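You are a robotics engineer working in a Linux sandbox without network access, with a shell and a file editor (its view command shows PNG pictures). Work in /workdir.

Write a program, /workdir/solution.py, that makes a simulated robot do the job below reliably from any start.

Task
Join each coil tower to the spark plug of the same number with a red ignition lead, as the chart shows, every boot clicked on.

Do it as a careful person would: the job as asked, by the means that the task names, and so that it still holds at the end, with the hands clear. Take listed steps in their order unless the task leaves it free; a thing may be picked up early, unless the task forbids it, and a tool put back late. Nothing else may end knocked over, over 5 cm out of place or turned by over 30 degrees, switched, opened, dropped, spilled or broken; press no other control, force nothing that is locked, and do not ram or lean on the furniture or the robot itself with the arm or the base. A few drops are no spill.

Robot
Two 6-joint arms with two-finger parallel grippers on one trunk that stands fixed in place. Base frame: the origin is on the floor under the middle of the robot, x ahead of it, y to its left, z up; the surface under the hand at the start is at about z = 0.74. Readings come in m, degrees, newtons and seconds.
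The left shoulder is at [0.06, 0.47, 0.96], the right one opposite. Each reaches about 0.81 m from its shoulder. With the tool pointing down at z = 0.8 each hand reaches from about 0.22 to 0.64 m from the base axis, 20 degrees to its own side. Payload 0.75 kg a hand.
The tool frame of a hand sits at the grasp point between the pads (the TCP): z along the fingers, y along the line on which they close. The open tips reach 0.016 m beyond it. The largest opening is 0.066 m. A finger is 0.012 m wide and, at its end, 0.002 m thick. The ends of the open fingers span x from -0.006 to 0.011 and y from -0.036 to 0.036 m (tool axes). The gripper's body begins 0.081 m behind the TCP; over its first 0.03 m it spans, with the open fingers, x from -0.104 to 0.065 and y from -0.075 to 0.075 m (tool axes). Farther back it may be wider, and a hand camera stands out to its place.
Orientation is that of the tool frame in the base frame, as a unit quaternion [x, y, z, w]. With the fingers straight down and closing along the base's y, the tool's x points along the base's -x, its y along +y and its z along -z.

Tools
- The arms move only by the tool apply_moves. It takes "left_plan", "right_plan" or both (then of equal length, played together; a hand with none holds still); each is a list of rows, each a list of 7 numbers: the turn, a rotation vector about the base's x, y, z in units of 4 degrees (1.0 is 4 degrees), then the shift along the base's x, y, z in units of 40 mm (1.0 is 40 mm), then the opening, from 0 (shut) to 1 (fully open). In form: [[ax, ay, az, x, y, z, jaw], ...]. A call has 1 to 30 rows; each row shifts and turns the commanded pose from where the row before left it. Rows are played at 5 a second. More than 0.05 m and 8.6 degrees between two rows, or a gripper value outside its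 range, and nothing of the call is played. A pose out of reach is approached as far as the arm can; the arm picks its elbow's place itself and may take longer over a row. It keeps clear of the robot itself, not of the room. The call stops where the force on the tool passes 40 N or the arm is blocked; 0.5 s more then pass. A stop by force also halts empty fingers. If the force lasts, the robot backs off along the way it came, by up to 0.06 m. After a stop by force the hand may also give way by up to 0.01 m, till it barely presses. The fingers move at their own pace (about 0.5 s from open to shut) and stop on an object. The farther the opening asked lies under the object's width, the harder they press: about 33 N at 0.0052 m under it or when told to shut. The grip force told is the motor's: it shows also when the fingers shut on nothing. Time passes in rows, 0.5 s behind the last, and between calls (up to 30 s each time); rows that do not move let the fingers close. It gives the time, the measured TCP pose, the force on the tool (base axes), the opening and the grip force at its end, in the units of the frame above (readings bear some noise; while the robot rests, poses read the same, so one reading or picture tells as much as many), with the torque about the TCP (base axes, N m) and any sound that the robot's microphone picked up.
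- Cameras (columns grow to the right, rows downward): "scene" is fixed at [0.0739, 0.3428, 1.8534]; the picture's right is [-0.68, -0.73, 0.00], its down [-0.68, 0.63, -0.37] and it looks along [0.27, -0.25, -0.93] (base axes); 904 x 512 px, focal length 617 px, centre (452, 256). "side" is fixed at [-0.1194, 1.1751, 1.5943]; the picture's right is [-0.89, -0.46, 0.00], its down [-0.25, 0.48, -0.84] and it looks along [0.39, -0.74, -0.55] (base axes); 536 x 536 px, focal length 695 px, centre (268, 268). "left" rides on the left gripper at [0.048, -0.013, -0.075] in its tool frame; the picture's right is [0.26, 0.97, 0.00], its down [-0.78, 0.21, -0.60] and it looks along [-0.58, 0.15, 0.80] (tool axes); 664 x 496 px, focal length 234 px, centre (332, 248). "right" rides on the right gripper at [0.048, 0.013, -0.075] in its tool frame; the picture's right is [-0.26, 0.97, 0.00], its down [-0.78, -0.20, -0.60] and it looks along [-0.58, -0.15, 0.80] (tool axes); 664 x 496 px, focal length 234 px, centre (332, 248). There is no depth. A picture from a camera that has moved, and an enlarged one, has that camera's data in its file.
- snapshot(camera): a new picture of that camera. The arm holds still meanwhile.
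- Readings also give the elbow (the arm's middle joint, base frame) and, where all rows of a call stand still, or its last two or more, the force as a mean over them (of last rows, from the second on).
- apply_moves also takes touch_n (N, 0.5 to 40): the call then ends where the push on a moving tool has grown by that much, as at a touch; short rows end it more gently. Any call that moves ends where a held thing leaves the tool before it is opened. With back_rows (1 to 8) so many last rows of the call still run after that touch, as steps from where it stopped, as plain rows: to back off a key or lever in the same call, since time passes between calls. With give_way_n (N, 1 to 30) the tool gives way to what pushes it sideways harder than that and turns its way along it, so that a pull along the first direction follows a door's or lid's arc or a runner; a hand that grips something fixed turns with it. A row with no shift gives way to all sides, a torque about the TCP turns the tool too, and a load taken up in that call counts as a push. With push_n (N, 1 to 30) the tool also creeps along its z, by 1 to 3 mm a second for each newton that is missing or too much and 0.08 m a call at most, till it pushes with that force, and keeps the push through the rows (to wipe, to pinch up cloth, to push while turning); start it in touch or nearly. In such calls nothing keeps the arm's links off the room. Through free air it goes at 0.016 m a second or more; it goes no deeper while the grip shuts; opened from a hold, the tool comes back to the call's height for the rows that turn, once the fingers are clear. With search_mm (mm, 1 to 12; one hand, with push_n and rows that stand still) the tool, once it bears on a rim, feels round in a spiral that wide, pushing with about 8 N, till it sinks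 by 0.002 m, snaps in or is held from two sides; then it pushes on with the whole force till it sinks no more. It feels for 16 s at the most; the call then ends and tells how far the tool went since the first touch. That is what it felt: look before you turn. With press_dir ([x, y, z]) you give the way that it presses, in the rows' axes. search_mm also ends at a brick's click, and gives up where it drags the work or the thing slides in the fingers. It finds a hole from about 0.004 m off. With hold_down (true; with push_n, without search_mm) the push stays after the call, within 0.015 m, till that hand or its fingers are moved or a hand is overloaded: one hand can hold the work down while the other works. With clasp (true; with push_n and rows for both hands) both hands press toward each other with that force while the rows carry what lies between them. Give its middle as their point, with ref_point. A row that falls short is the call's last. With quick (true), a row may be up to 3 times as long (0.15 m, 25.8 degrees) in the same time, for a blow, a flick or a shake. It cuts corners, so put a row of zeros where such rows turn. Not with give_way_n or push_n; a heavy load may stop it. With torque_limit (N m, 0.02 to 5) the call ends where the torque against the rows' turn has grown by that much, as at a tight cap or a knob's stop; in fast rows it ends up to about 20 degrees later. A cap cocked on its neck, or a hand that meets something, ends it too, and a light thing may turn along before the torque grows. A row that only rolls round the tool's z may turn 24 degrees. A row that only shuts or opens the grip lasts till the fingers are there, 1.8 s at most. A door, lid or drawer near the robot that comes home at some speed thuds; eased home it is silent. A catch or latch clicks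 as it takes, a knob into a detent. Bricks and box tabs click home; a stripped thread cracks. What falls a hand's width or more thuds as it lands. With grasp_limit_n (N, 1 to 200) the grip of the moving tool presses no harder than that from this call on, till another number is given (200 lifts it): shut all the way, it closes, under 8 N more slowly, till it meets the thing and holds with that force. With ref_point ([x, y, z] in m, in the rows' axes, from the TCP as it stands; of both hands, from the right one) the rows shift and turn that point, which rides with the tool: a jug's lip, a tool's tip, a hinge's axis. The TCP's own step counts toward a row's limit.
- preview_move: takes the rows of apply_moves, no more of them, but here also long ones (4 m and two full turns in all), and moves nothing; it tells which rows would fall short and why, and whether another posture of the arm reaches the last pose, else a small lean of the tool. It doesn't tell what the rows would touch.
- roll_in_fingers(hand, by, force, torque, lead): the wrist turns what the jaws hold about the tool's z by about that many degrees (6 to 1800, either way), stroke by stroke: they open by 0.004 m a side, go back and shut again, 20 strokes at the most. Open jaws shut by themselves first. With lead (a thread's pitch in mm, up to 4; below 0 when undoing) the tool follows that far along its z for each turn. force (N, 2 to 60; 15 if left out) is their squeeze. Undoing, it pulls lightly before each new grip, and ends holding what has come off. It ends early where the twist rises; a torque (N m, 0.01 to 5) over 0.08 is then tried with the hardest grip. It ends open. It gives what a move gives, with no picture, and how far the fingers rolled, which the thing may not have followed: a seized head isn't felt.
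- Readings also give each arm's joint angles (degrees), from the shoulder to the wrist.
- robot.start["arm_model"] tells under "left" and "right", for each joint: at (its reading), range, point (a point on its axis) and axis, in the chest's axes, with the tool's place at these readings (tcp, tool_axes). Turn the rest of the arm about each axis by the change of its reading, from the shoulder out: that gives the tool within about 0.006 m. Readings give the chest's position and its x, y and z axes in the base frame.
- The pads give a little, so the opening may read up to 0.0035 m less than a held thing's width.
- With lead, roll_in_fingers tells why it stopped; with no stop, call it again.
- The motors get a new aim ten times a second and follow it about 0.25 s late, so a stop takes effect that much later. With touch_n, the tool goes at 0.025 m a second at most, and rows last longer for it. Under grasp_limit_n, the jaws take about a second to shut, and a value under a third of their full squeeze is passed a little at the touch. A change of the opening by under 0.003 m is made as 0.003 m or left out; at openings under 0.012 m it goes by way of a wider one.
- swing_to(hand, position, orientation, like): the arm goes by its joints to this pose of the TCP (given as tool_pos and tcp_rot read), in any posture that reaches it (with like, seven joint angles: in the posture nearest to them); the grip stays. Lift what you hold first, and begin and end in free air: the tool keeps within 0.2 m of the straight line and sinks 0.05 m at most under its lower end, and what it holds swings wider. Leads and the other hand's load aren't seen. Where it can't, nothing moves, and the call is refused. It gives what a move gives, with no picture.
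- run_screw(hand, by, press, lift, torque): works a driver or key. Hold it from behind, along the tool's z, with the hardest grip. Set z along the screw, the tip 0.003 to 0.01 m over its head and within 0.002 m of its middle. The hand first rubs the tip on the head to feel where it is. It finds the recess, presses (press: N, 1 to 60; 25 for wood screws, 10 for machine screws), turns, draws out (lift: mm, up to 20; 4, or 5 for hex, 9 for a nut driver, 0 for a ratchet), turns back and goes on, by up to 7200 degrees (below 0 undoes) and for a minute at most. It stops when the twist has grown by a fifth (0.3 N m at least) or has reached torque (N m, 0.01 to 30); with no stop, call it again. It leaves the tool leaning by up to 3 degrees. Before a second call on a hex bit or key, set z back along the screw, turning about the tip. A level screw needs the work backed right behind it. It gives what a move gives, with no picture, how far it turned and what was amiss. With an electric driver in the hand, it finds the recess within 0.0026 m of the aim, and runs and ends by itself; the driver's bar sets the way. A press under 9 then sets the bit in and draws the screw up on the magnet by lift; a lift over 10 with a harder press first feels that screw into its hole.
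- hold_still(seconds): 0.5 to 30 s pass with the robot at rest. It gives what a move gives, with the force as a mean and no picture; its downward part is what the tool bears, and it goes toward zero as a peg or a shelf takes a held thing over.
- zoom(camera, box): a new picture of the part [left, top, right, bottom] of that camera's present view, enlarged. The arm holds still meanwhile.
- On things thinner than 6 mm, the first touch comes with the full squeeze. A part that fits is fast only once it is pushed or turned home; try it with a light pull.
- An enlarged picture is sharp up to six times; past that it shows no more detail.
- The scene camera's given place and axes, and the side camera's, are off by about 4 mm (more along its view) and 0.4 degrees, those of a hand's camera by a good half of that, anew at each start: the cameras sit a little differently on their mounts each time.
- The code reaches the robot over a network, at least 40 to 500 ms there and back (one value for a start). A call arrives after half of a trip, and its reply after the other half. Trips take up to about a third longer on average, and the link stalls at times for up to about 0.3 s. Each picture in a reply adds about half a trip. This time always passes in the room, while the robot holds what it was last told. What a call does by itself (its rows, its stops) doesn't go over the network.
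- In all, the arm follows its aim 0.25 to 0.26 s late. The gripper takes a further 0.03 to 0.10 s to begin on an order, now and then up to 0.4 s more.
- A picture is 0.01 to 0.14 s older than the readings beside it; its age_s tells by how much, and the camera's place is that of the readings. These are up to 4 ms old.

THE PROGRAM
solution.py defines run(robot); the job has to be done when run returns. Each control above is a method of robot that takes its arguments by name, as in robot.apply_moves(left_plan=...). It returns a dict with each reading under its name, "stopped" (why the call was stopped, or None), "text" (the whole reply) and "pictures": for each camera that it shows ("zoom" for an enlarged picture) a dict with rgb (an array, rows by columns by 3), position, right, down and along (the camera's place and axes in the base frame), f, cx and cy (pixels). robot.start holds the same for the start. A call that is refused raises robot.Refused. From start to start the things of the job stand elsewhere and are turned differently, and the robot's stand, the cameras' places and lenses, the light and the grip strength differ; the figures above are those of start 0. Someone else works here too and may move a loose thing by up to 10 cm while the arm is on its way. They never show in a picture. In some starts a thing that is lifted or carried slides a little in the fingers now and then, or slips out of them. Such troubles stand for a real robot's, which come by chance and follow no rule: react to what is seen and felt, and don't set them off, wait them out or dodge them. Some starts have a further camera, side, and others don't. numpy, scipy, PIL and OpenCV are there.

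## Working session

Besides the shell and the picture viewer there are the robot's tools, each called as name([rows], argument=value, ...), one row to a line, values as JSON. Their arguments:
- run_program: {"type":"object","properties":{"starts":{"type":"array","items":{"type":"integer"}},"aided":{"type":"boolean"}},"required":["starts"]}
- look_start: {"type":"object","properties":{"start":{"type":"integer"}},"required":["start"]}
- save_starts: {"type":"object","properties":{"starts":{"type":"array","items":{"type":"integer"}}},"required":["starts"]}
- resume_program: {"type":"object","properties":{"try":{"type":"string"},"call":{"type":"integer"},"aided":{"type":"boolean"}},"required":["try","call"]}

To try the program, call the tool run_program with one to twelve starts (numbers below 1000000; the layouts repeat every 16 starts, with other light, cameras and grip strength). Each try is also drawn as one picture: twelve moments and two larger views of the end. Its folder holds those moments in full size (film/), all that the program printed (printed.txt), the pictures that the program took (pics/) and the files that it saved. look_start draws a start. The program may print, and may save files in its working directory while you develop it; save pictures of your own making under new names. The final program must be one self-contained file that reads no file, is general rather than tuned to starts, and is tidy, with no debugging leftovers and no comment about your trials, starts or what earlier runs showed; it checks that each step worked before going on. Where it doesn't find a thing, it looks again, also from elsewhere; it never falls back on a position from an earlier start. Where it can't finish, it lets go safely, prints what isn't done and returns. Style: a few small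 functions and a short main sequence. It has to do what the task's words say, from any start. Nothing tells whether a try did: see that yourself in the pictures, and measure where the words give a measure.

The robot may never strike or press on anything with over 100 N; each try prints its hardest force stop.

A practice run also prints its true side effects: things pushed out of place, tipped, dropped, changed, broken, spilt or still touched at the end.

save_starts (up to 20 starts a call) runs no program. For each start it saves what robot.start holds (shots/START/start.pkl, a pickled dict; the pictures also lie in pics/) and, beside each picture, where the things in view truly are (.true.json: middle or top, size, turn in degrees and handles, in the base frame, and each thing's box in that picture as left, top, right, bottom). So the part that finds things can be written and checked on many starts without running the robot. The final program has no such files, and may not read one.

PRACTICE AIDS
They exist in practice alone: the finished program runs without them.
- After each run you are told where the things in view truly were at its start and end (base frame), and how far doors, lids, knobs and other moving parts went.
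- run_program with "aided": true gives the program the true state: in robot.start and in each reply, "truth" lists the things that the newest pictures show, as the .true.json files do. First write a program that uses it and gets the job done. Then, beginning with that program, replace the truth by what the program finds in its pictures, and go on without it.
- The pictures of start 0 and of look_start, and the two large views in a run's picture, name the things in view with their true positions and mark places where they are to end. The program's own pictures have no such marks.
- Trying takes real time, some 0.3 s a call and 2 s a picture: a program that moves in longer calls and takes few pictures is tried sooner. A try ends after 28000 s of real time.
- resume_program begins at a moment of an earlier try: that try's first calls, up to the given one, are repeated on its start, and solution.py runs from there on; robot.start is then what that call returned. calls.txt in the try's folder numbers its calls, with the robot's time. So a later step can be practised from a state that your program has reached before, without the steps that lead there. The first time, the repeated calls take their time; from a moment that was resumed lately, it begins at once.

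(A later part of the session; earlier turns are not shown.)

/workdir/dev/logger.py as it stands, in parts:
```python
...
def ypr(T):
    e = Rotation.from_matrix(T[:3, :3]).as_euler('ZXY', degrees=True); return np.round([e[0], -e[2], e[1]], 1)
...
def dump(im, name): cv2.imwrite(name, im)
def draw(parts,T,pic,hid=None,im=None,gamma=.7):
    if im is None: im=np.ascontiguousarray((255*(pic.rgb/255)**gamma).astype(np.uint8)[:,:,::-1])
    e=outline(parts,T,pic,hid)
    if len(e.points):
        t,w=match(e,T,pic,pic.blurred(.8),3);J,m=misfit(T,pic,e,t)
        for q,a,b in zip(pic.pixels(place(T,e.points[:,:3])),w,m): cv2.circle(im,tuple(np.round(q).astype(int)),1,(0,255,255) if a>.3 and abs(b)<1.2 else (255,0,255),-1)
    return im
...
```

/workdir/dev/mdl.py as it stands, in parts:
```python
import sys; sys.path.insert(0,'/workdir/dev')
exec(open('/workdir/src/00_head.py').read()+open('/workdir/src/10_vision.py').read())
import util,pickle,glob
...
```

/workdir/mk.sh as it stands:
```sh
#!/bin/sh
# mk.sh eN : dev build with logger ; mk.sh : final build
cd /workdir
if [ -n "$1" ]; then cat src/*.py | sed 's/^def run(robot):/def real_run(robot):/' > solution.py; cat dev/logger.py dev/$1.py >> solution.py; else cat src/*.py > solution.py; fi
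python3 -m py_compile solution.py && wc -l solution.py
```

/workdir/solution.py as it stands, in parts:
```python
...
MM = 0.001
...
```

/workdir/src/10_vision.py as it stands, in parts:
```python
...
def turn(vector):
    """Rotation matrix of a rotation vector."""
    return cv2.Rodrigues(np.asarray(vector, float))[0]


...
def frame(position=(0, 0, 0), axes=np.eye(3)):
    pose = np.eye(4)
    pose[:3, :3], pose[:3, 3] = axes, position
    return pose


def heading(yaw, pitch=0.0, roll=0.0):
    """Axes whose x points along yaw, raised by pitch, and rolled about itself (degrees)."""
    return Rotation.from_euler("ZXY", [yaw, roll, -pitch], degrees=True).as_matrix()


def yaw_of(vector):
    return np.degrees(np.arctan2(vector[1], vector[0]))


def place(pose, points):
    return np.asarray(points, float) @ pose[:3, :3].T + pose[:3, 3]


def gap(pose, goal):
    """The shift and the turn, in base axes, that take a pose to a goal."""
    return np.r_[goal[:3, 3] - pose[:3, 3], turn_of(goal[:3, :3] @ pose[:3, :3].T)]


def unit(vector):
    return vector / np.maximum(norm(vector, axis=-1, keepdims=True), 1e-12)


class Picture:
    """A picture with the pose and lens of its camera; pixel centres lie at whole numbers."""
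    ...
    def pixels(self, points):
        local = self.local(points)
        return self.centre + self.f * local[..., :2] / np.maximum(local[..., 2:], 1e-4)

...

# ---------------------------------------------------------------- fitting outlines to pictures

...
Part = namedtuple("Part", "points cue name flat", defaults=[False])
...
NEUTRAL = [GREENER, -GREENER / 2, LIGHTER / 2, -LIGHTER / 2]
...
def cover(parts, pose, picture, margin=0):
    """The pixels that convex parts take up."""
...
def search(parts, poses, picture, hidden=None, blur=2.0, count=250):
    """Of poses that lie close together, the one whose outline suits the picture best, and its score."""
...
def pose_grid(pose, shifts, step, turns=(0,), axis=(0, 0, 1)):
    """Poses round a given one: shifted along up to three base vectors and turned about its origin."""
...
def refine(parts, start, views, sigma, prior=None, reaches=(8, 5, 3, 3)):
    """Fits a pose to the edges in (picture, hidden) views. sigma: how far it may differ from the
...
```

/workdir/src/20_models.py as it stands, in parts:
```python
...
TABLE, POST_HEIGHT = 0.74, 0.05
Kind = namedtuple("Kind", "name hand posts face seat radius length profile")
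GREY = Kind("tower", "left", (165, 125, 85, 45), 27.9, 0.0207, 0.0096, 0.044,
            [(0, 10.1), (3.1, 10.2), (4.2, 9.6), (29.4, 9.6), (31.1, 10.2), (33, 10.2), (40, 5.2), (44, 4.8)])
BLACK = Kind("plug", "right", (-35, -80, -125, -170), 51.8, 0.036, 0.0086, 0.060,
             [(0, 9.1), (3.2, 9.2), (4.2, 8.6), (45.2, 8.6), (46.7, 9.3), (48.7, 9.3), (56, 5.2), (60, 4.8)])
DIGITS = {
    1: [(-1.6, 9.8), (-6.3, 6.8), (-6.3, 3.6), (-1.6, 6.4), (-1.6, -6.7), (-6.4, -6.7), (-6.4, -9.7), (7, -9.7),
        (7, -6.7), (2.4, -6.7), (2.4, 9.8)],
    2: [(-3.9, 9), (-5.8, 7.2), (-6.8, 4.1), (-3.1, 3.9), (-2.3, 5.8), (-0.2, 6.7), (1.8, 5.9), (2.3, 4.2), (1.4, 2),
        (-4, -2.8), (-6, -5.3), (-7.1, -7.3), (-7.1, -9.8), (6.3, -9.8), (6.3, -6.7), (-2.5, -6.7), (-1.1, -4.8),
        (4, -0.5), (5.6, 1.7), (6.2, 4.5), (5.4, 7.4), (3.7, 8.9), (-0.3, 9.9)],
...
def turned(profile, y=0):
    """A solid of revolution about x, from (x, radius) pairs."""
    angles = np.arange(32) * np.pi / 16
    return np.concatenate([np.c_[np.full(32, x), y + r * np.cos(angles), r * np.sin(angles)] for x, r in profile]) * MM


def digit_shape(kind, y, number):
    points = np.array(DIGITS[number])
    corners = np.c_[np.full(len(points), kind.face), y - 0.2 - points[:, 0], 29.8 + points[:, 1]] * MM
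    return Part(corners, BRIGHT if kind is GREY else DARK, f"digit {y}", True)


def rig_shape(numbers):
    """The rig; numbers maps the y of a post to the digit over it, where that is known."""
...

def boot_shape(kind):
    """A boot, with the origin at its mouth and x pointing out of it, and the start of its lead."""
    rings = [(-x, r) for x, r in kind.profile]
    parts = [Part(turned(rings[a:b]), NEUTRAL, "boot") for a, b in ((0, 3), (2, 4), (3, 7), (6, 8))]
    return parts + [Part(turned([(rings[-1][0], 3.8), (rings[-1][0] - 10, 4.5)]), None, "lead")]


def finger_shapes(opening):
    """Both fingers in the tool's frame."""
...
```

View /workdir/pics/a.png

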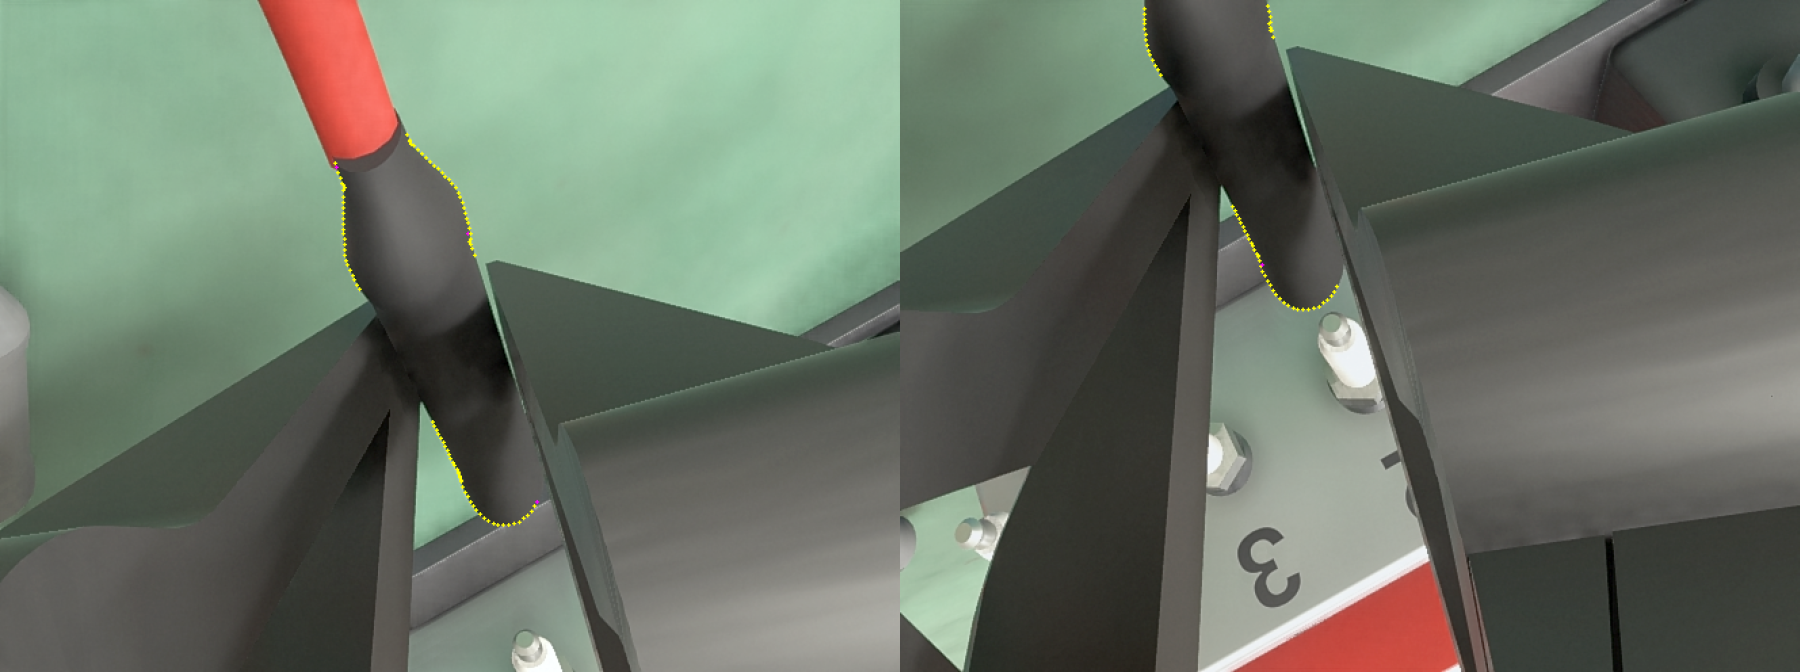

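```bash
cd /workdir
cat > src/30_hand.py <<'EOF'


# ---------------------------------------------------------------- hands

DOWN = frame(axes=np.diag([-1.0, 1, -1]))
FULL_OPENING, WRIST, REACH = 0.066, 0.2, 0.57


class Trouble(Exception):
    """A step did not work."""


def tool_pose(position, yaw=0.0, pitch=0.0, roll=0.0):
    """The fingers point down, then forward by pitch, then to the left by roll."""
    return frame(position, heading(yaw, pitch, roll)) @ DOWN


def raised(pose, height):
    return frame([0, 0, height]) @ pose


def ahead(pose, distance):
    return pose @ frame([distance, 0, 0])


def enlarged(robot, camera, lens, pixel, zoom):
    half = lens.size / zoom / 2
    centre = np.clip(pixel, half, lens.size - half)
    box = [int(value) for value in np.r_[centre - half, centre + half]]
    return Picture(robot.zoom(camera=camera, box=box)["pictures"]["zoom"])


class Hand:
    """One hand. Its readings lie off the truth by a bias, which is learnt from views of the rig."""

    def __init__(self, robot, name):
        self.robot, self.name, self.reply = robot, name, robot.start
        self.side = 1 if name == "left" else -1
        self.shoulder = np.array([0.06, 0.47 * self.side, 0.96])
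        self.jaw, self.bias = self.opening / FULL_OPENING, np.zeros(6)
        self.lens = Picture(robot.start["pictures"][name])
        self.mount = self.find_mount()

    def reading(self, key):
        return np.array(self.reply[f"{self.name}_{key}"])

    @property
    def read_pose(self):
        return frame(self.reading("tool_pos"), Rotation.from_quat(self.reading("tcp_rot")).as_matrix())

    @property
    def pose(self):
        return moved(self.read_pose, self.bias)

    @property
    def opening(self):
        return float(self.reading("gripper_width"))

    def stretch(self, pose):
        """The distance from the shoulder to the wrist with the tool at a pose."""
        return norm(place(pose, [0, 0, -WRIST]) - self.shoulder)

    def unwound_yaw(self, pose):
        """The tool's yaw, counted the way round that the last joint allows."""
        bearing = yaw_of(pose[:3, 3] - self.shoulder)
        return bearing + (yaw_of(pose[:3, 1]) - bearing + 90) % 360 - 180

    def find_mount(self):
        """The camera's true pose in the tool's frame, from where it sees the fingers."""
        fingers = finger_shapes(self.opening)
        tool, _ = search(fingers, pose_grid(self.pose, 6 * MM * np.eye(3), MM), self.lens, blur=3)
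        fit = refine(fingers, tool, [(self.lens, None)], [3 * MM] * 3 + [0.4] * 3, self.pose, (5, 4, 3, 3))
        return inv(fit.pose) @ self.lens.pose

    def look(self, point, zoom):
        """An enlarged picture round a point, and the pixels in it that the fingers hide."""
        self.lens.pose = self.pose @ self.mount
        picture = enlarged(self.robot, self.name, self.lens, self.lens.pixels(point), zoom)
        picture.pose = self.lens.pose
        return picture, cover(finger_shapes(self.opening), self.pose, picture, int(picture.f / 90))

    def align(self, seen, true):
        """Corrects the bias from where a thing of known pose was seen."""
        self.bias = gap(self.read_pose, true @ inv(seen) @ self.pose)

    def play(self, steps, **options):
        """Plays steps of shift (m) and turn (radians)."""
        rows = [[*np.degrees(step[3:]) / 4, *step[:3] / 0.04, self.jaw] for step in steps]
        self.reply = self.robot.apply_moves(**{f"{self.name}_plan": np.array(rows).tolist()}, **options)
        if self.reply["stopped"]:
            raise Trouble(self.reply["stopped"])

    def move(self, goal, pace=0.03):
        """Goes straight to a pose, by no more than pace metres a row."""
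        way = gap(self.read_pose, moved(goal, -self.bias))
        spin = np.radians(self.unwound_yaw(goal) - self.unwound_yaw(self.pose))
        count = int(np.ceil(max(norm(way[:3]) / pace, norm(way[3:]) / (4 * pace), 0.5)))
        if abs(spin) > 2 or count > 30:
            self.move(moved(self.pose, np.r_[way[:3], [0, 0, spin] if abs(spin) > 2 else way[3:]] / 2), pace)
            self.move(goal, pace)
        else:
            self.play([way / count] * count)

    def grip(self, opening):
        self.jaw = min(1.0, opening / FULL_OPENING)
        self.play([np.zeros(6)])

    def press(self, direction, force, seconds, **options):
        self.play([np.zeros(6)] * int(seconds * 5), push_n=force, press_dir=list(map(float, direction)), **options)

    def rise(self, height):
        if self.pose[2, 3] < height - 0.01:
            self.move(raised(self.pose, height - self.pose[2, 3]), 0.02)

    def come_over(self, pose):
        """Goes to a place over a pose, by a way that keeps clear of the rig and the shoulder."""
        self.rise(0.92)
        if (self.pose[0, 3] < 0.2) != (pose[0, 3] < 0.2) and max(abs(self.pose[1, 3]), abs(pose[1, 3])) > 0.3:
            self.move(tool_pose([0.3, 0.25 * self.side, 0.97], 0, 15), 0.04)
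        self.move(raised(pose, max(0, 0.92 - pose[2, 3])), 0.04)

    def park(self):
        """Goes out of the way of the other hand and of the scene camera."""
        rest = tool_pose([0.06, 0.2 * self.side, 1.0], 0, 10)
        if norm(gap(self.pose, rest)[:3]) > 0.04:
            self.come_over(rest)
EOF
python3 - <<'EOF'
s=open('/workdir/src/10_vision.py').read()
s=s.replace('''def unit(vector):''','''def moved(pose, way):
    return frame(pose[:3, 3] + way[:3], turn(way[3:]) @ pose[:3, :3])


def unit(vector):''')
open('/workdir/src/10_vision.py','w').write(s)
s=open('/workdir/src/20_models.py').read()
s=s.replace('''def boot_shape(kind):
    """A boot, with the origin at its mouth and x pointing out of it, and the start of its lead."""
    rings = [(-x, r) for x, r in kind.profile]
    parts = [Part(turned(rings[a:b]), NEUTRAL, "boot") for a, b in ((0, 3), (2, 4), (3, 7), (6, 8))]''','''def boot_shape(kind, opening=1.0):
    """A boot, squashed to the jaws' opening, and the start of its lead. x points out of its mouth."""
    rings, squash = [(-x, r) for x, r in kind.profile], min(1, (opening + 0.3 * MM) / (2 * kind.radius))
    parts = [Part(turned(rings[a:b]) * [1, squash, 1], NEUTRAL, "boot") for a, b in ((0, 3), (2, 4), (3, 7), (6, 8))]''')
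s=s.replace('"name hand posts face seat radius length profile"','"name hand posts face seat radius length hold profile"').replace('0.0096, 0.044,','0.0096, 0.044, 0.020,').replace('0.0086, 0.060,','0.0086, 0.060, 0.034,')
open('/workdir/src/20_models.py','w').write(s)
EOF
cat > src/40_rig.py <<'EOF'


# ---------------------------------------------------------------- the rig

PAD = np.array([3, 0, 8]) * MM
PITCH = 22


def grasp_pose(spot, pitch=PITCH, roll=0):
    """The tool's pose that has a spot on a boot or lead between the finger tips."""
    return spot @ tool_pose((0, 0, 0), 0, pitch, roll) @ frame(-PAD)


def usual_hold(kind):
    """A boot's pose in the tool's frame."""
    return inv(grasp_pose(frame([-kind.hold, 0, 0])))


class Post:
    """A tower or plug: its pose at the tip, its number, and the bias of its hand there."""

    def __init__(self, kind, y, rig):
        self.kind, self.y, self.pose = kind, y, rig @ frame([0, y * MM, 0])
        self.number, self.bias, self.booted = None, None, False

    def __str__(self):
        return f"{self.kind.name} {self.number}"

    def tool_for(self, hand, held, depth):
        """The tool's pose that has a held boot so deep on the post, leaning as far as the reach asks."""
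        for lean in range(0, 41, 4):
            tool = frame(axes=heading(0, 0, -hand.side * lean)) @ inv(held)
            if hand.stretch(ahead(self.pose, self.kind.seat + 0.005) @ tool) < REACH:
                return ahead(self.pose, depth) @ tool
        raise Trouble(f"{self} is out of reach")


class Rig:
    def __init__(self, robot):
        self.pose = self.find(robot)
        self.posts = [Post(kind, y, self.pose) for kind in (GREY, BLACK) for y in kind.posts]

    @staticmethod
    def find(robot):
        shape, middle = rig_shape({}), frame([0.5, 0, TABLE + POST_HEIGHT])
        poses = pose_grid(middle, [[0.14, 0, 0], [0, 0.2, 0]], 5 * MM, range(-16, 17, 2))
        for camera in ("scene", "side", "scene"):
            if camera in robot.start["pictures"]:
                picture = Picture(robot.snapshot(camera=camera)["pictures"][camera])
                pose, score = search(shape, poses, picture, blur=2.5, count=150)
                if score > 0.5:
                    return refine(shape, pose, [(picture, None)], [0.02, 0.02, MM, 0.2, 0.2, 5], None, (4, 3, 2, 2)).pose
        raise Trouble("the rig is not to be seen")

    def shape(self):
        """The rig with the digits that have been read and the boots that are on."""
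        boots = [Part(turned([(-50, 14), (post.kind.seat / MM, 11)], post.y), None, "boots") for post in self.posts if post.booted]
        return rig_shape({post.y: post.number for post in self.posts if post.number}) + boots

    def sight(self, hand, post):
        """Looks at a post as its boot will, learns the hand's bias there, and rates each digit."""
        hand.jaw = 1.0
        view = raised(post.tool_for(hand, usual_hold(post.kind), -0.04), 0.012)
        for shift in ((0, 0, 0), (-0.015, 0.01, 0.01), (-0.01, -0.01, 0.02)):
            hand.move(frame(shift) @ view, 0.02)
            picture, hidden = hand.look(place(post.pose, [0.02, 0, 0.01]), 2)
            poses = pose_grid(post.pose, 0.03 * picture.pose[:3, :2].T, 1.5 * MM, (-4, 0, 4), picture.pose[:3, 2])
            pose, _ = search(self.shape(), poses @ inv(post.pose) @ self.pose, picture, hidden, picture.f / 150)
            fit = refine(self.shape(), pose, [(picture, hidden)], [0.02] * 3 + [5] * 3, None, (16, 12, 8, 5, 3))
            poses = pose_grid(fit.pose, 1.5 * MM * fit.pose[:3, 1:3].T, 0.5 * MM)
            scores = {number: search([digit_shape(post.kind, post.y, number)], poses, picture, hidden)[1] for number in DIGITS}
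            note("sight", post.y, fit, scores, picture, hidden, self, hand)  # DEV
            if fit.share > 0.4 and max(scores.values()) > 0.5:
                hand.align(fit.pose, self.pose)
                post.bias = hand.bias
                return scores
        raise Trouble(f"a {post.kind.name} is not to be made out")

    def read(self, hand):
        """Reads the numbers of the posts on a hand's side."""
        posts = sorted((post for post in self.posts if post.kind.hand == hand.name), key=lambda post: -abs(post.y))
        hand.come_over(posts[0].tool_for(hand, usual_hold(posts[0].kind), -0.06))
        scores = [self.sight(hand, post) for post in posts]
        numbers = max(permutations(DIGITS), key=lambda order: sum(map(dict.get, scores, order)))
        for post, number in zip(posts, numbers):
            post.number = number
        hand.park()
EOF
cat >> dev/logger.py <<'EOF'
N = [0]
def rel(A, B):
    D = inv(A) @ B; return f'{np.round(D[:3, 3] * 1000, 1)} {ypr(D)}'
def dbg(im, tag):
    N[0] += 1; cv2.imwrite(f'd{N[0]:03d}_{tag}.jpg', im); return N[0]
def note(what, *a):
    if what == 'sight':
        y, fit, scores, pic, hid, rig, h = a; P = frame([0, y * MM, 0])
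        print('sight', dbg(draw(rig.shape(), fit.pose, pic, hid), 'sight'), y, round(fit.share, 2), rel(rig.pose @ P, fit.pose @ P), np.round(list(scores.values()), 2), np.round(h.bias[:3] * 1000, 1), np.round(np.degrees(h.bias[3:]), 1), ypr(h.pose @ DOWN))
    else: note2(what, *a)
EOF
cat > dev/e8.py <<'EOF'
def experiment(robot):
    L, R = Hand(robot, 'left'), Hand(robot, 'right')
    L.park(); R.park()
    rig = Rig(robot); lens = Picture(robot.start['pictures']['scene'])
    for u, v in product((.25, .75), repeat=2): enlarged(robot, 'scene', lens, lens.size * [u, v], 2)
    pickle.dump(rig.pose, open('rig.pkl', 'wb'))
    rig.read(L); rig.read(R)
    print([p.number for p in rig.posts])
EOF
sed -i 's|else cat src/\*.py > solution.py|else cat src/*.py \| grep -v "# DEV$" > solution.py|' mk.sh; ./mk.sh e8
```

```text
569 solution.py
```

run_program(starts=[16,17,18,19], aided=true)

```text
start 16: the program ran to its end; ended at 37 s after 29 calls; force stops 0; side effects: none; picture: runs/012_start16/film.png
truly, at the start (base frame, m): red ignition lead middle [0.447, 0.582, 0.746]; grey coil boot middle [0.584, 0.53, 0.751], turned 82.0 degrees; black plug boot middle [0.591, 0.567, 0.75], turned 73.0 degrees; red ignition lead middle [0.476, 0.415, 0.744]; grey coil boot middle [0.62, 0.372, 0.75], turned -119.0 degrees; black plug boot middle [0.585, 0.318, 0.749], turned -119.0 degrees; red ignition lead middle [0.316, -0.101, 0.746]; grey coil boot middle [0.472, -0.12, 0.75], turned -109.0 degrees; black plug boot middle [0.423, -0.202, 0.75], turned -118.0 degrees; red ignition lead middle [0.422, -0.192, 0.744]; grey coil boot middle [0.572, -0.174, 0.75], turned -96.0 degrees; black plug boot middle [0.559, -0.237, 0.749], turned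 -94.0 degrees
truly, at the end (base frame, m): red ignition lead middle [0.447, 0.582, 0.746]; grey coil boot middle [0.584, 0.53, 0.751], turned 82.0 degrees; black plug boot middle [0.591, 0.567, 0.75], turned 73.0 degrees; red ignition lead middle [0.476, 0.415, 0.744]; grey coil boot middle [0.62, 0.372, 0.75], turned -119.0 degrees; black plug boot middle [0.585, 0.318, 0.749], turned -119.0 degrees; red ignition lead middle [0.316, -0.101, 0.746]; grey coil boot middle [0.472, -0.12, 0.75], turned -109.0 degrees; black plug boot middle [0.423, -0.202, 0.75], turned -118.0 degrees; red ignition lead middle [0.422, -0.192, 0.744]; grey coil boot middle [0.572, -0.174, 0.75], turned -96.0 degrees; black plug boot middle [0.559, -0.237, 0.749], turned -94.0 degrees
sight 1 165 0.74 [-2.1 -4.   0.5] [-3.5  0.4  2.6] [0.17 0.25 0.2  0.99] [0. 0. 0.] [0. 0. 0.] [-0.3 22.4  0.1]
sight 2 125 0.71 [ 0.7  0.1 -0. ] [ 0.  -0.   0.1] [1.   0.51 0.4  0.26] [ 2.2  1.5 -0.1] [-2.6  0.4  3.5] [ 0.8 21.6 -0.2]
sight 3 85 0.7 [ 0.2  0.7 -0.1] [0.1 0.3 0.1] [0.44 0.8  0.99 0.34] [ 1.5  1.5 -0.1] [-2.7  0.4  3.5] [-0.1 22.4  0.2]
sight 4 45 0.69 [ 0.5 -0.1  0.3] [0.2 0.  0. ] [0.52 0.99 0.71 0.3 ] [1.3 0.9 0.2] [-2.8  0.7  3.4] [-0.4 22.2  0.3]
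sight 5 -170 0.74 [ -5.9 -13.6  -2.4] [-5.4 -1.3  2.2] [0.23 0.18 0.23 0.92] [0. 0. 0.] [0. 0. 0.] [ 0.6 22.3  0.2]
sight 6 -125 0.69 [ 0.2  0.6 -0.1] [ 0.3 -0.1 -0.1] [0.39 0.64 0.94 0.23] [4.1 8.1 0.5] [-2.3 -1.1  5.4] [ 0.  22.1 -0.3]
sight 7 -80 0.73 [ 1.8 -0.6  0. ] [ 0.  -0.9 -0.1] [0.46 0.94 0.67 0.2 ] [3.8 7.8 0.5] [-2.2 -1.2  5.1] [-0.6 22.1 15.6]
sight 8 -35 0.74 [ 0.8 -0.5 -1.3] [ 0.3 -0.8 -0. ] [0.92 0.39 0.32 0.12] [ 1.7  8.4 -0.7] [-2.1 -2.1  5.1] [-0.4 21.9 28. ]
[4, 1, 3, 2, 1, 2, 3, 4]

start 17: the program ran to its end; ended at 35 s after 29 calls; force stops 0; side effects: none; picture: runs/012_start17/film.png
truly, at the start (base frame, m): red ignition lead middle [0.353, 0.367, 0.744]; grey coil boot middle [0.505, 0.359, 0.75], turned -105.0 degrees; black plug boot middle [0.481, 0.299, 0.749], turned -105.0 degrees; red ignition lead middle [0.302, 0.156, 0.744]; grey coil boot middle [0.444, 0.103, 0.75], turned -122.0 degrees; black plug boot middle [0.403, 0.053, 0.749], turned -122.0 degrees; red ignition lead middle [0.309, -0.188, 0.744]; grey coil boot middle [0.447, -0.249, 0.75], turned -126.0 degrees; black plug boot middle [0.403, -0.297, 0.749], turned -126.0 degrees; red ignition lead middle [0.409, -0.5, 0.744]; grey coil boot middle [0.532, -0.411, 0.75], turned -66.0 degrees; black plug boot middle [0.551, -0.472, 0.749], turned -66.0 degrees
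truly, at the end (base frame, m): red ignition lead middle [0.353, 0.367, 0.744]; grey coil boot middle [0.505, 0.359, 0.75], turned -105.0 degrees; black plug boot middle [0.481, 0.299, 0.749], turned -105.0 degrees; red ignition lead middle [0.302, 0.156, 0.744]; grey coil boot middle [0.444, 0.103, 0.75], turned -122.0 degrees; black plug boot middle [0.403, 0.053, 0.749], turned -122.0 degrees; red ignition lead middle [0.309, -0.188, 0.744]; grey coil boot middle [0.447, -0.249, 0.75], turned -126.0 degrees; black plug boot middle [0.403, -0.297, 0.749], turned -126.0 degrees; red ignition lead middle [0.409, -0.5, 0.744]; grey coil boot middle [0.532, -0.411, 0.75], turned -66.0 degrees; black plug boot middle [0.551, -0.472, 0.749], turned -66.0 degrees
sight 1 165 0.77 [ 9.8  0.8 -0.5] [-3.   0.4  4.5] [0.18 0.26 0.2  1.  ] [0. 0. 0.] [0. 0. 0.] [-0.6 22.  -0.2]
sight 2 125 0.72 [ 0.7  0.5 -0.2] [ 0.2 -0.1  0.1] [1.   0.48 0.4  0.2 ] [-9.5 -2.6  1.4] [-4.5  0.5  3.1] [ 0.3 21.9 -0.2]
sight 3 85 0.72 [-0.3 -0.6 -1.9] [-0.3  0.5  0. ] [0.42 0.78 1.   0.31] [-10.1  -2.8   1.6] [-4.6  0.5  2.8] [ -0.4  22.  -11.4]
sight 4 45 0.74 [-0.5 -0.8 -1.7] [-0.   0.4  0.1] [0.48 1.   0.7  0.27] [-9.7 -2.5  3.9] [-4.6  1.   3.1] [ -0.6  22.4 -23.8]
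sight 5 -170 0.7 [ 4.9 -9.2 -0.2] [-5.   0.1  3. ] [0.24 0.2  0.25 0.94] [0. 0. 0.] [0. 0. 0.] [-0.  22.3  0. ]
sight 6 -125 0.67 [ 0.1 -0.1  0.4] [ 0.  -0.1  0.1] [0.4  0.65 0.94 0.25] [-5.6  3.4  0.1] [-3.   0.3  5.1] [-0.4 21.9 -0.3]
sight 7 -80 0.73 [-0.6  0.1 -0.2] [ 0.2 -0.1  0. ] [0.47 0.95 0.7  0.19] [-5.8  3.5 -0.5] [-3.1  0.1  5. ] [-0.6 22.3 -0. ]
sight 8 -35 0.77 [-0.2 -0.  -0.2] [-0.1  0.1 -0.1] [0.93 0.37 0.3  0.13] [-5.2  3.6 -0.4] [-3.1  0.1  4.9] [-0.9 22.   0.1]
[4, 1, 3, 2, 1, 2, 3, 4]

start 18: the program ran to its end; ended at 38 s after 29 calls; force stops 0; side effects: none; picture: runs/012_start18/film.png
truly, at the start (base frame, m): red ignition lead middle [0.347, 0.487, 0.744]; grey coil boot middle [0.494, 0.525, 0.75], turned -87.0 degrees; black plug boot middle [0.489, 0.461, 0.749], turned -87.0 degrees; red ignition lead middle [0.284, 0.233, 0.744]; grey coil boot middle [0.435, 0.25, 0.75], turned -95.0 degrees; black plug boot middle [0.421, 0.187, 0.749], turned -95.0 degrees; red ignition lead middle [0.285, -0.107, 0.744]; grey coil boot middle [0.434, -0.129, 0.75], turned -110.0 degrees; black plug boot middle [0.405, -0.186, 0.749], turned -110.0 degrees; red ignition lead middle [0.446, -0.256, 0.744]; grey coil boot middle [0.596, -0.235, 0.75], turned -94.0 degrees; black plug boot middle [0.583, -0.298, 0.749], turned -94.0 degrees; ignition lead chart middle [0.813, 0.144, 0.873], turned -81.0 degrees
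truly, at the end (base frame, m): red ignition lead middle [0.347, 0.487, 0.744]; grey coil boot middle [0.494, 0.525, 0.75], turned -87.0 degrees; black plug boot middle [0.489, 0.461, 0.749], turned -87.0 degrees; red ignition lead middle [0.284, 0.233, 0.744]; grey coil boot middle [0.435, 0.25, 0.75], turned -95.0 degrees; black plug boot middle [0.421, 0.187, 0.749], turned -95.0 degrees; red ignition lead middle [0.285, -0.107, 0.744]; grey coil boot middle [0.434, -0.129, 0.75], turned -110.0 degrees; black plug boot middle [0.405, -0.186, 0.749], turned -110.0 degrees; red ignition lead middle [0.446, -0.256, 0.744]; grey coil boot middle [0.596, -0.235, 0.75], turned -94.0 degrees; black plug boot middle [0.583, -0.298, 0.749], turned -94.0 degrees
sight 1 165 0.67 [-6.5 -4.4  0.7] [-2.5  0.4  1.3] [0.2  0.24 0.19 0.99] [0. 0. 0.] [0. 0. 0.] [ 0.1 22.8 -0.7]
sight 2 125 0.63 [ 0.2  0.5 -0.3] [-0.1 -0.1 -0. ] [1.   0.51 0.43 0.23] [ 6.6  2.9 -0.3] [-1.2  0.4  2.5] [ 0.5 21.7  0.4]
sight 3 85 0.75 [ 0.4  0.2 -0.1] [0.1 0.1 0. ] [0.44 0.82 0.99 0.36] [ 6.4  2.3 -0.1] [-1.2  0.4  2.6] [ 0.3 21.7  0.5]
sight 4 45 0.72 [-0.3 -0.2  0.3] [ 0.1 -0.   0. ] [0.51 0.99 0.7  0.33] [6.1 2.2 0. ] [-1.3  0.4  2.4] [-0.2 22.1  0.2]
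sight 5 -170 0.67 [-5.5 -1.3  2.4] [ 0.8  1.4 -1.7] [0.24 0.16 0.26 0.9 ] [0. 0. 0.] [0. 0. 0.] [ 0.9 22.3  0.2]
sight 6 -125 0.67 [-0.3  0.2 -0.8] [ 0.1 -0.  -0. ] [0.39 0.63 0.91 0.24] [ 6.2  1.6 -0.6] [ 1.6  1.4 -0.8] [-0.2 21.4  3.5]
sight 7 -80 0.7 [-1.   0.2 -0.8] [ 0.  -0.1  0. ] [0.45 0.91 0.64 0.17] [6.5 1.5 0.1] [ 1.7  1.4 -0.9] [ 0.3 22.2 15.7]
sight 8 -35 0.7 [-2.4  0.8 -2.4] [ 0.4 -0.1 -0.1] [0.89 0.38 0.31 0.12] [7.5 1.4 0.9] [ 1.6  1.3 -1. ] [-0.2 22.3 32.8]
[4, 1, 3, 2, 1, 2, 3, 4]

start 19: the program crashed; ended at 0 s after 1 calls; force stops 0; side effects: none; picture: runs/012_start19/film.png
truly, at the start (base frame, m): red ignition lead middle [0.408, 0.376, 0.744]; grey coil boot middle [0.559, 0.377, 0.75], turned -101.0 degrees; black plug boot middle [0.539, 0.316, 0.749], turned -101.0 degrees; red ignition lead middle [0.308, 0.171, 0.744]; grey coil boot middle [0.454, 0.212, 0.75], turned -86.0 degrees; black plug boot middle [0.45, 0.148, 0.749], turned -86.0 degrees; red ignition lead middle [0.303, -0.255, 0.744]; grey coil boot middle [0.404, -0.142, 0.75], turned -53.0 degrees; black plug boot middle [0.436, -0.198, 0.749], turned -53.0 degrees; red ignition lead middle [0.516, -0.362, 0.744]; grey coil boot middle [0.662, -0.402, 0.75], turned -117.0 degrees; black plug boot middle [0.626, -0.455, 0.749], turned -117.0 degrees
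truly, at the end (base frame, m): red ignition lead middle [0.408, 0.376, 0.744]; grey coil boot middle [0.559, 0.377, 0.75], turned -101.0 degrees; black plug boot middle [0.539, 0.316, 0.749], turned -101.0 degrees; red ignition lead middle [0.308, 0.171, 0.744]; grey coil boot middle [0.454, 0.212, 0.75], turned -86.0 degrees; black plug boot middle [0.45, 0.148, 0.749], turned -86.0 degrees; red ignition lead middle [0.303, -0.255, 0.744]; grey coil boot middle [0.404, -0.142, 0.75], turned -53.0 degrees; black plug boot middle [0.436, -0.198, 0.749], turned -53.0 degrees; red ignition lead middle [0.516, -0.362, 0.744]; grey coil boot middle [0.662, -0.402, 0.75], turned -117.0 degrees; black plug boot middle [0.626, -0.455, 0.749], turned -117.0 degrees
Traceback (most recent call last):
  File "solution.py", line 550, in run
    try: experiment(robot)
         ~~~~~~~~~~^^^^^^^
  File "solution.py", line 564, in experiment
    L.park(); R.park()
    ~~~~~~^^
  File "solution.py", line 433, in park
    self.come_over(rest)
    ~~~~~~~~~~~~~~^^^^^^
  File "solution.py", line 427, in come_over
    self.move(raised(pose, max(0, 0.92 - pose[2, 3])), 0.04)
    ~~~~~~~~~^^^^^^^^^^^^^^^^^^^^^^^^^^^^^^^^^^^^^^^^^^^^^^^
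  File "solution.py", line 409, in move
    self.play([way / count] * count)
    ~~~~~~~~~^^^^^^^^^^^^^^^^^^^^^^^
  File "solution.py", line 396, in play
    self.reply = self.robot.apply_moves(**{f"{self.name}_plan": np.array(rows).tolist()}, **options)
                 ~~~~~~~~~~~~~~~~~~~~~~^^^^^^^^^^^^^^^^^^^^^^^^^^^^^^^^^^^^^^^^^^^^^^^^^^^^^^^^^^^^^
  File "solution.py", line 530, in call
    r = getattr(s.r, name)(**kw)
Refused: 1.0015151515151515 is not a number from 0 to 1
```

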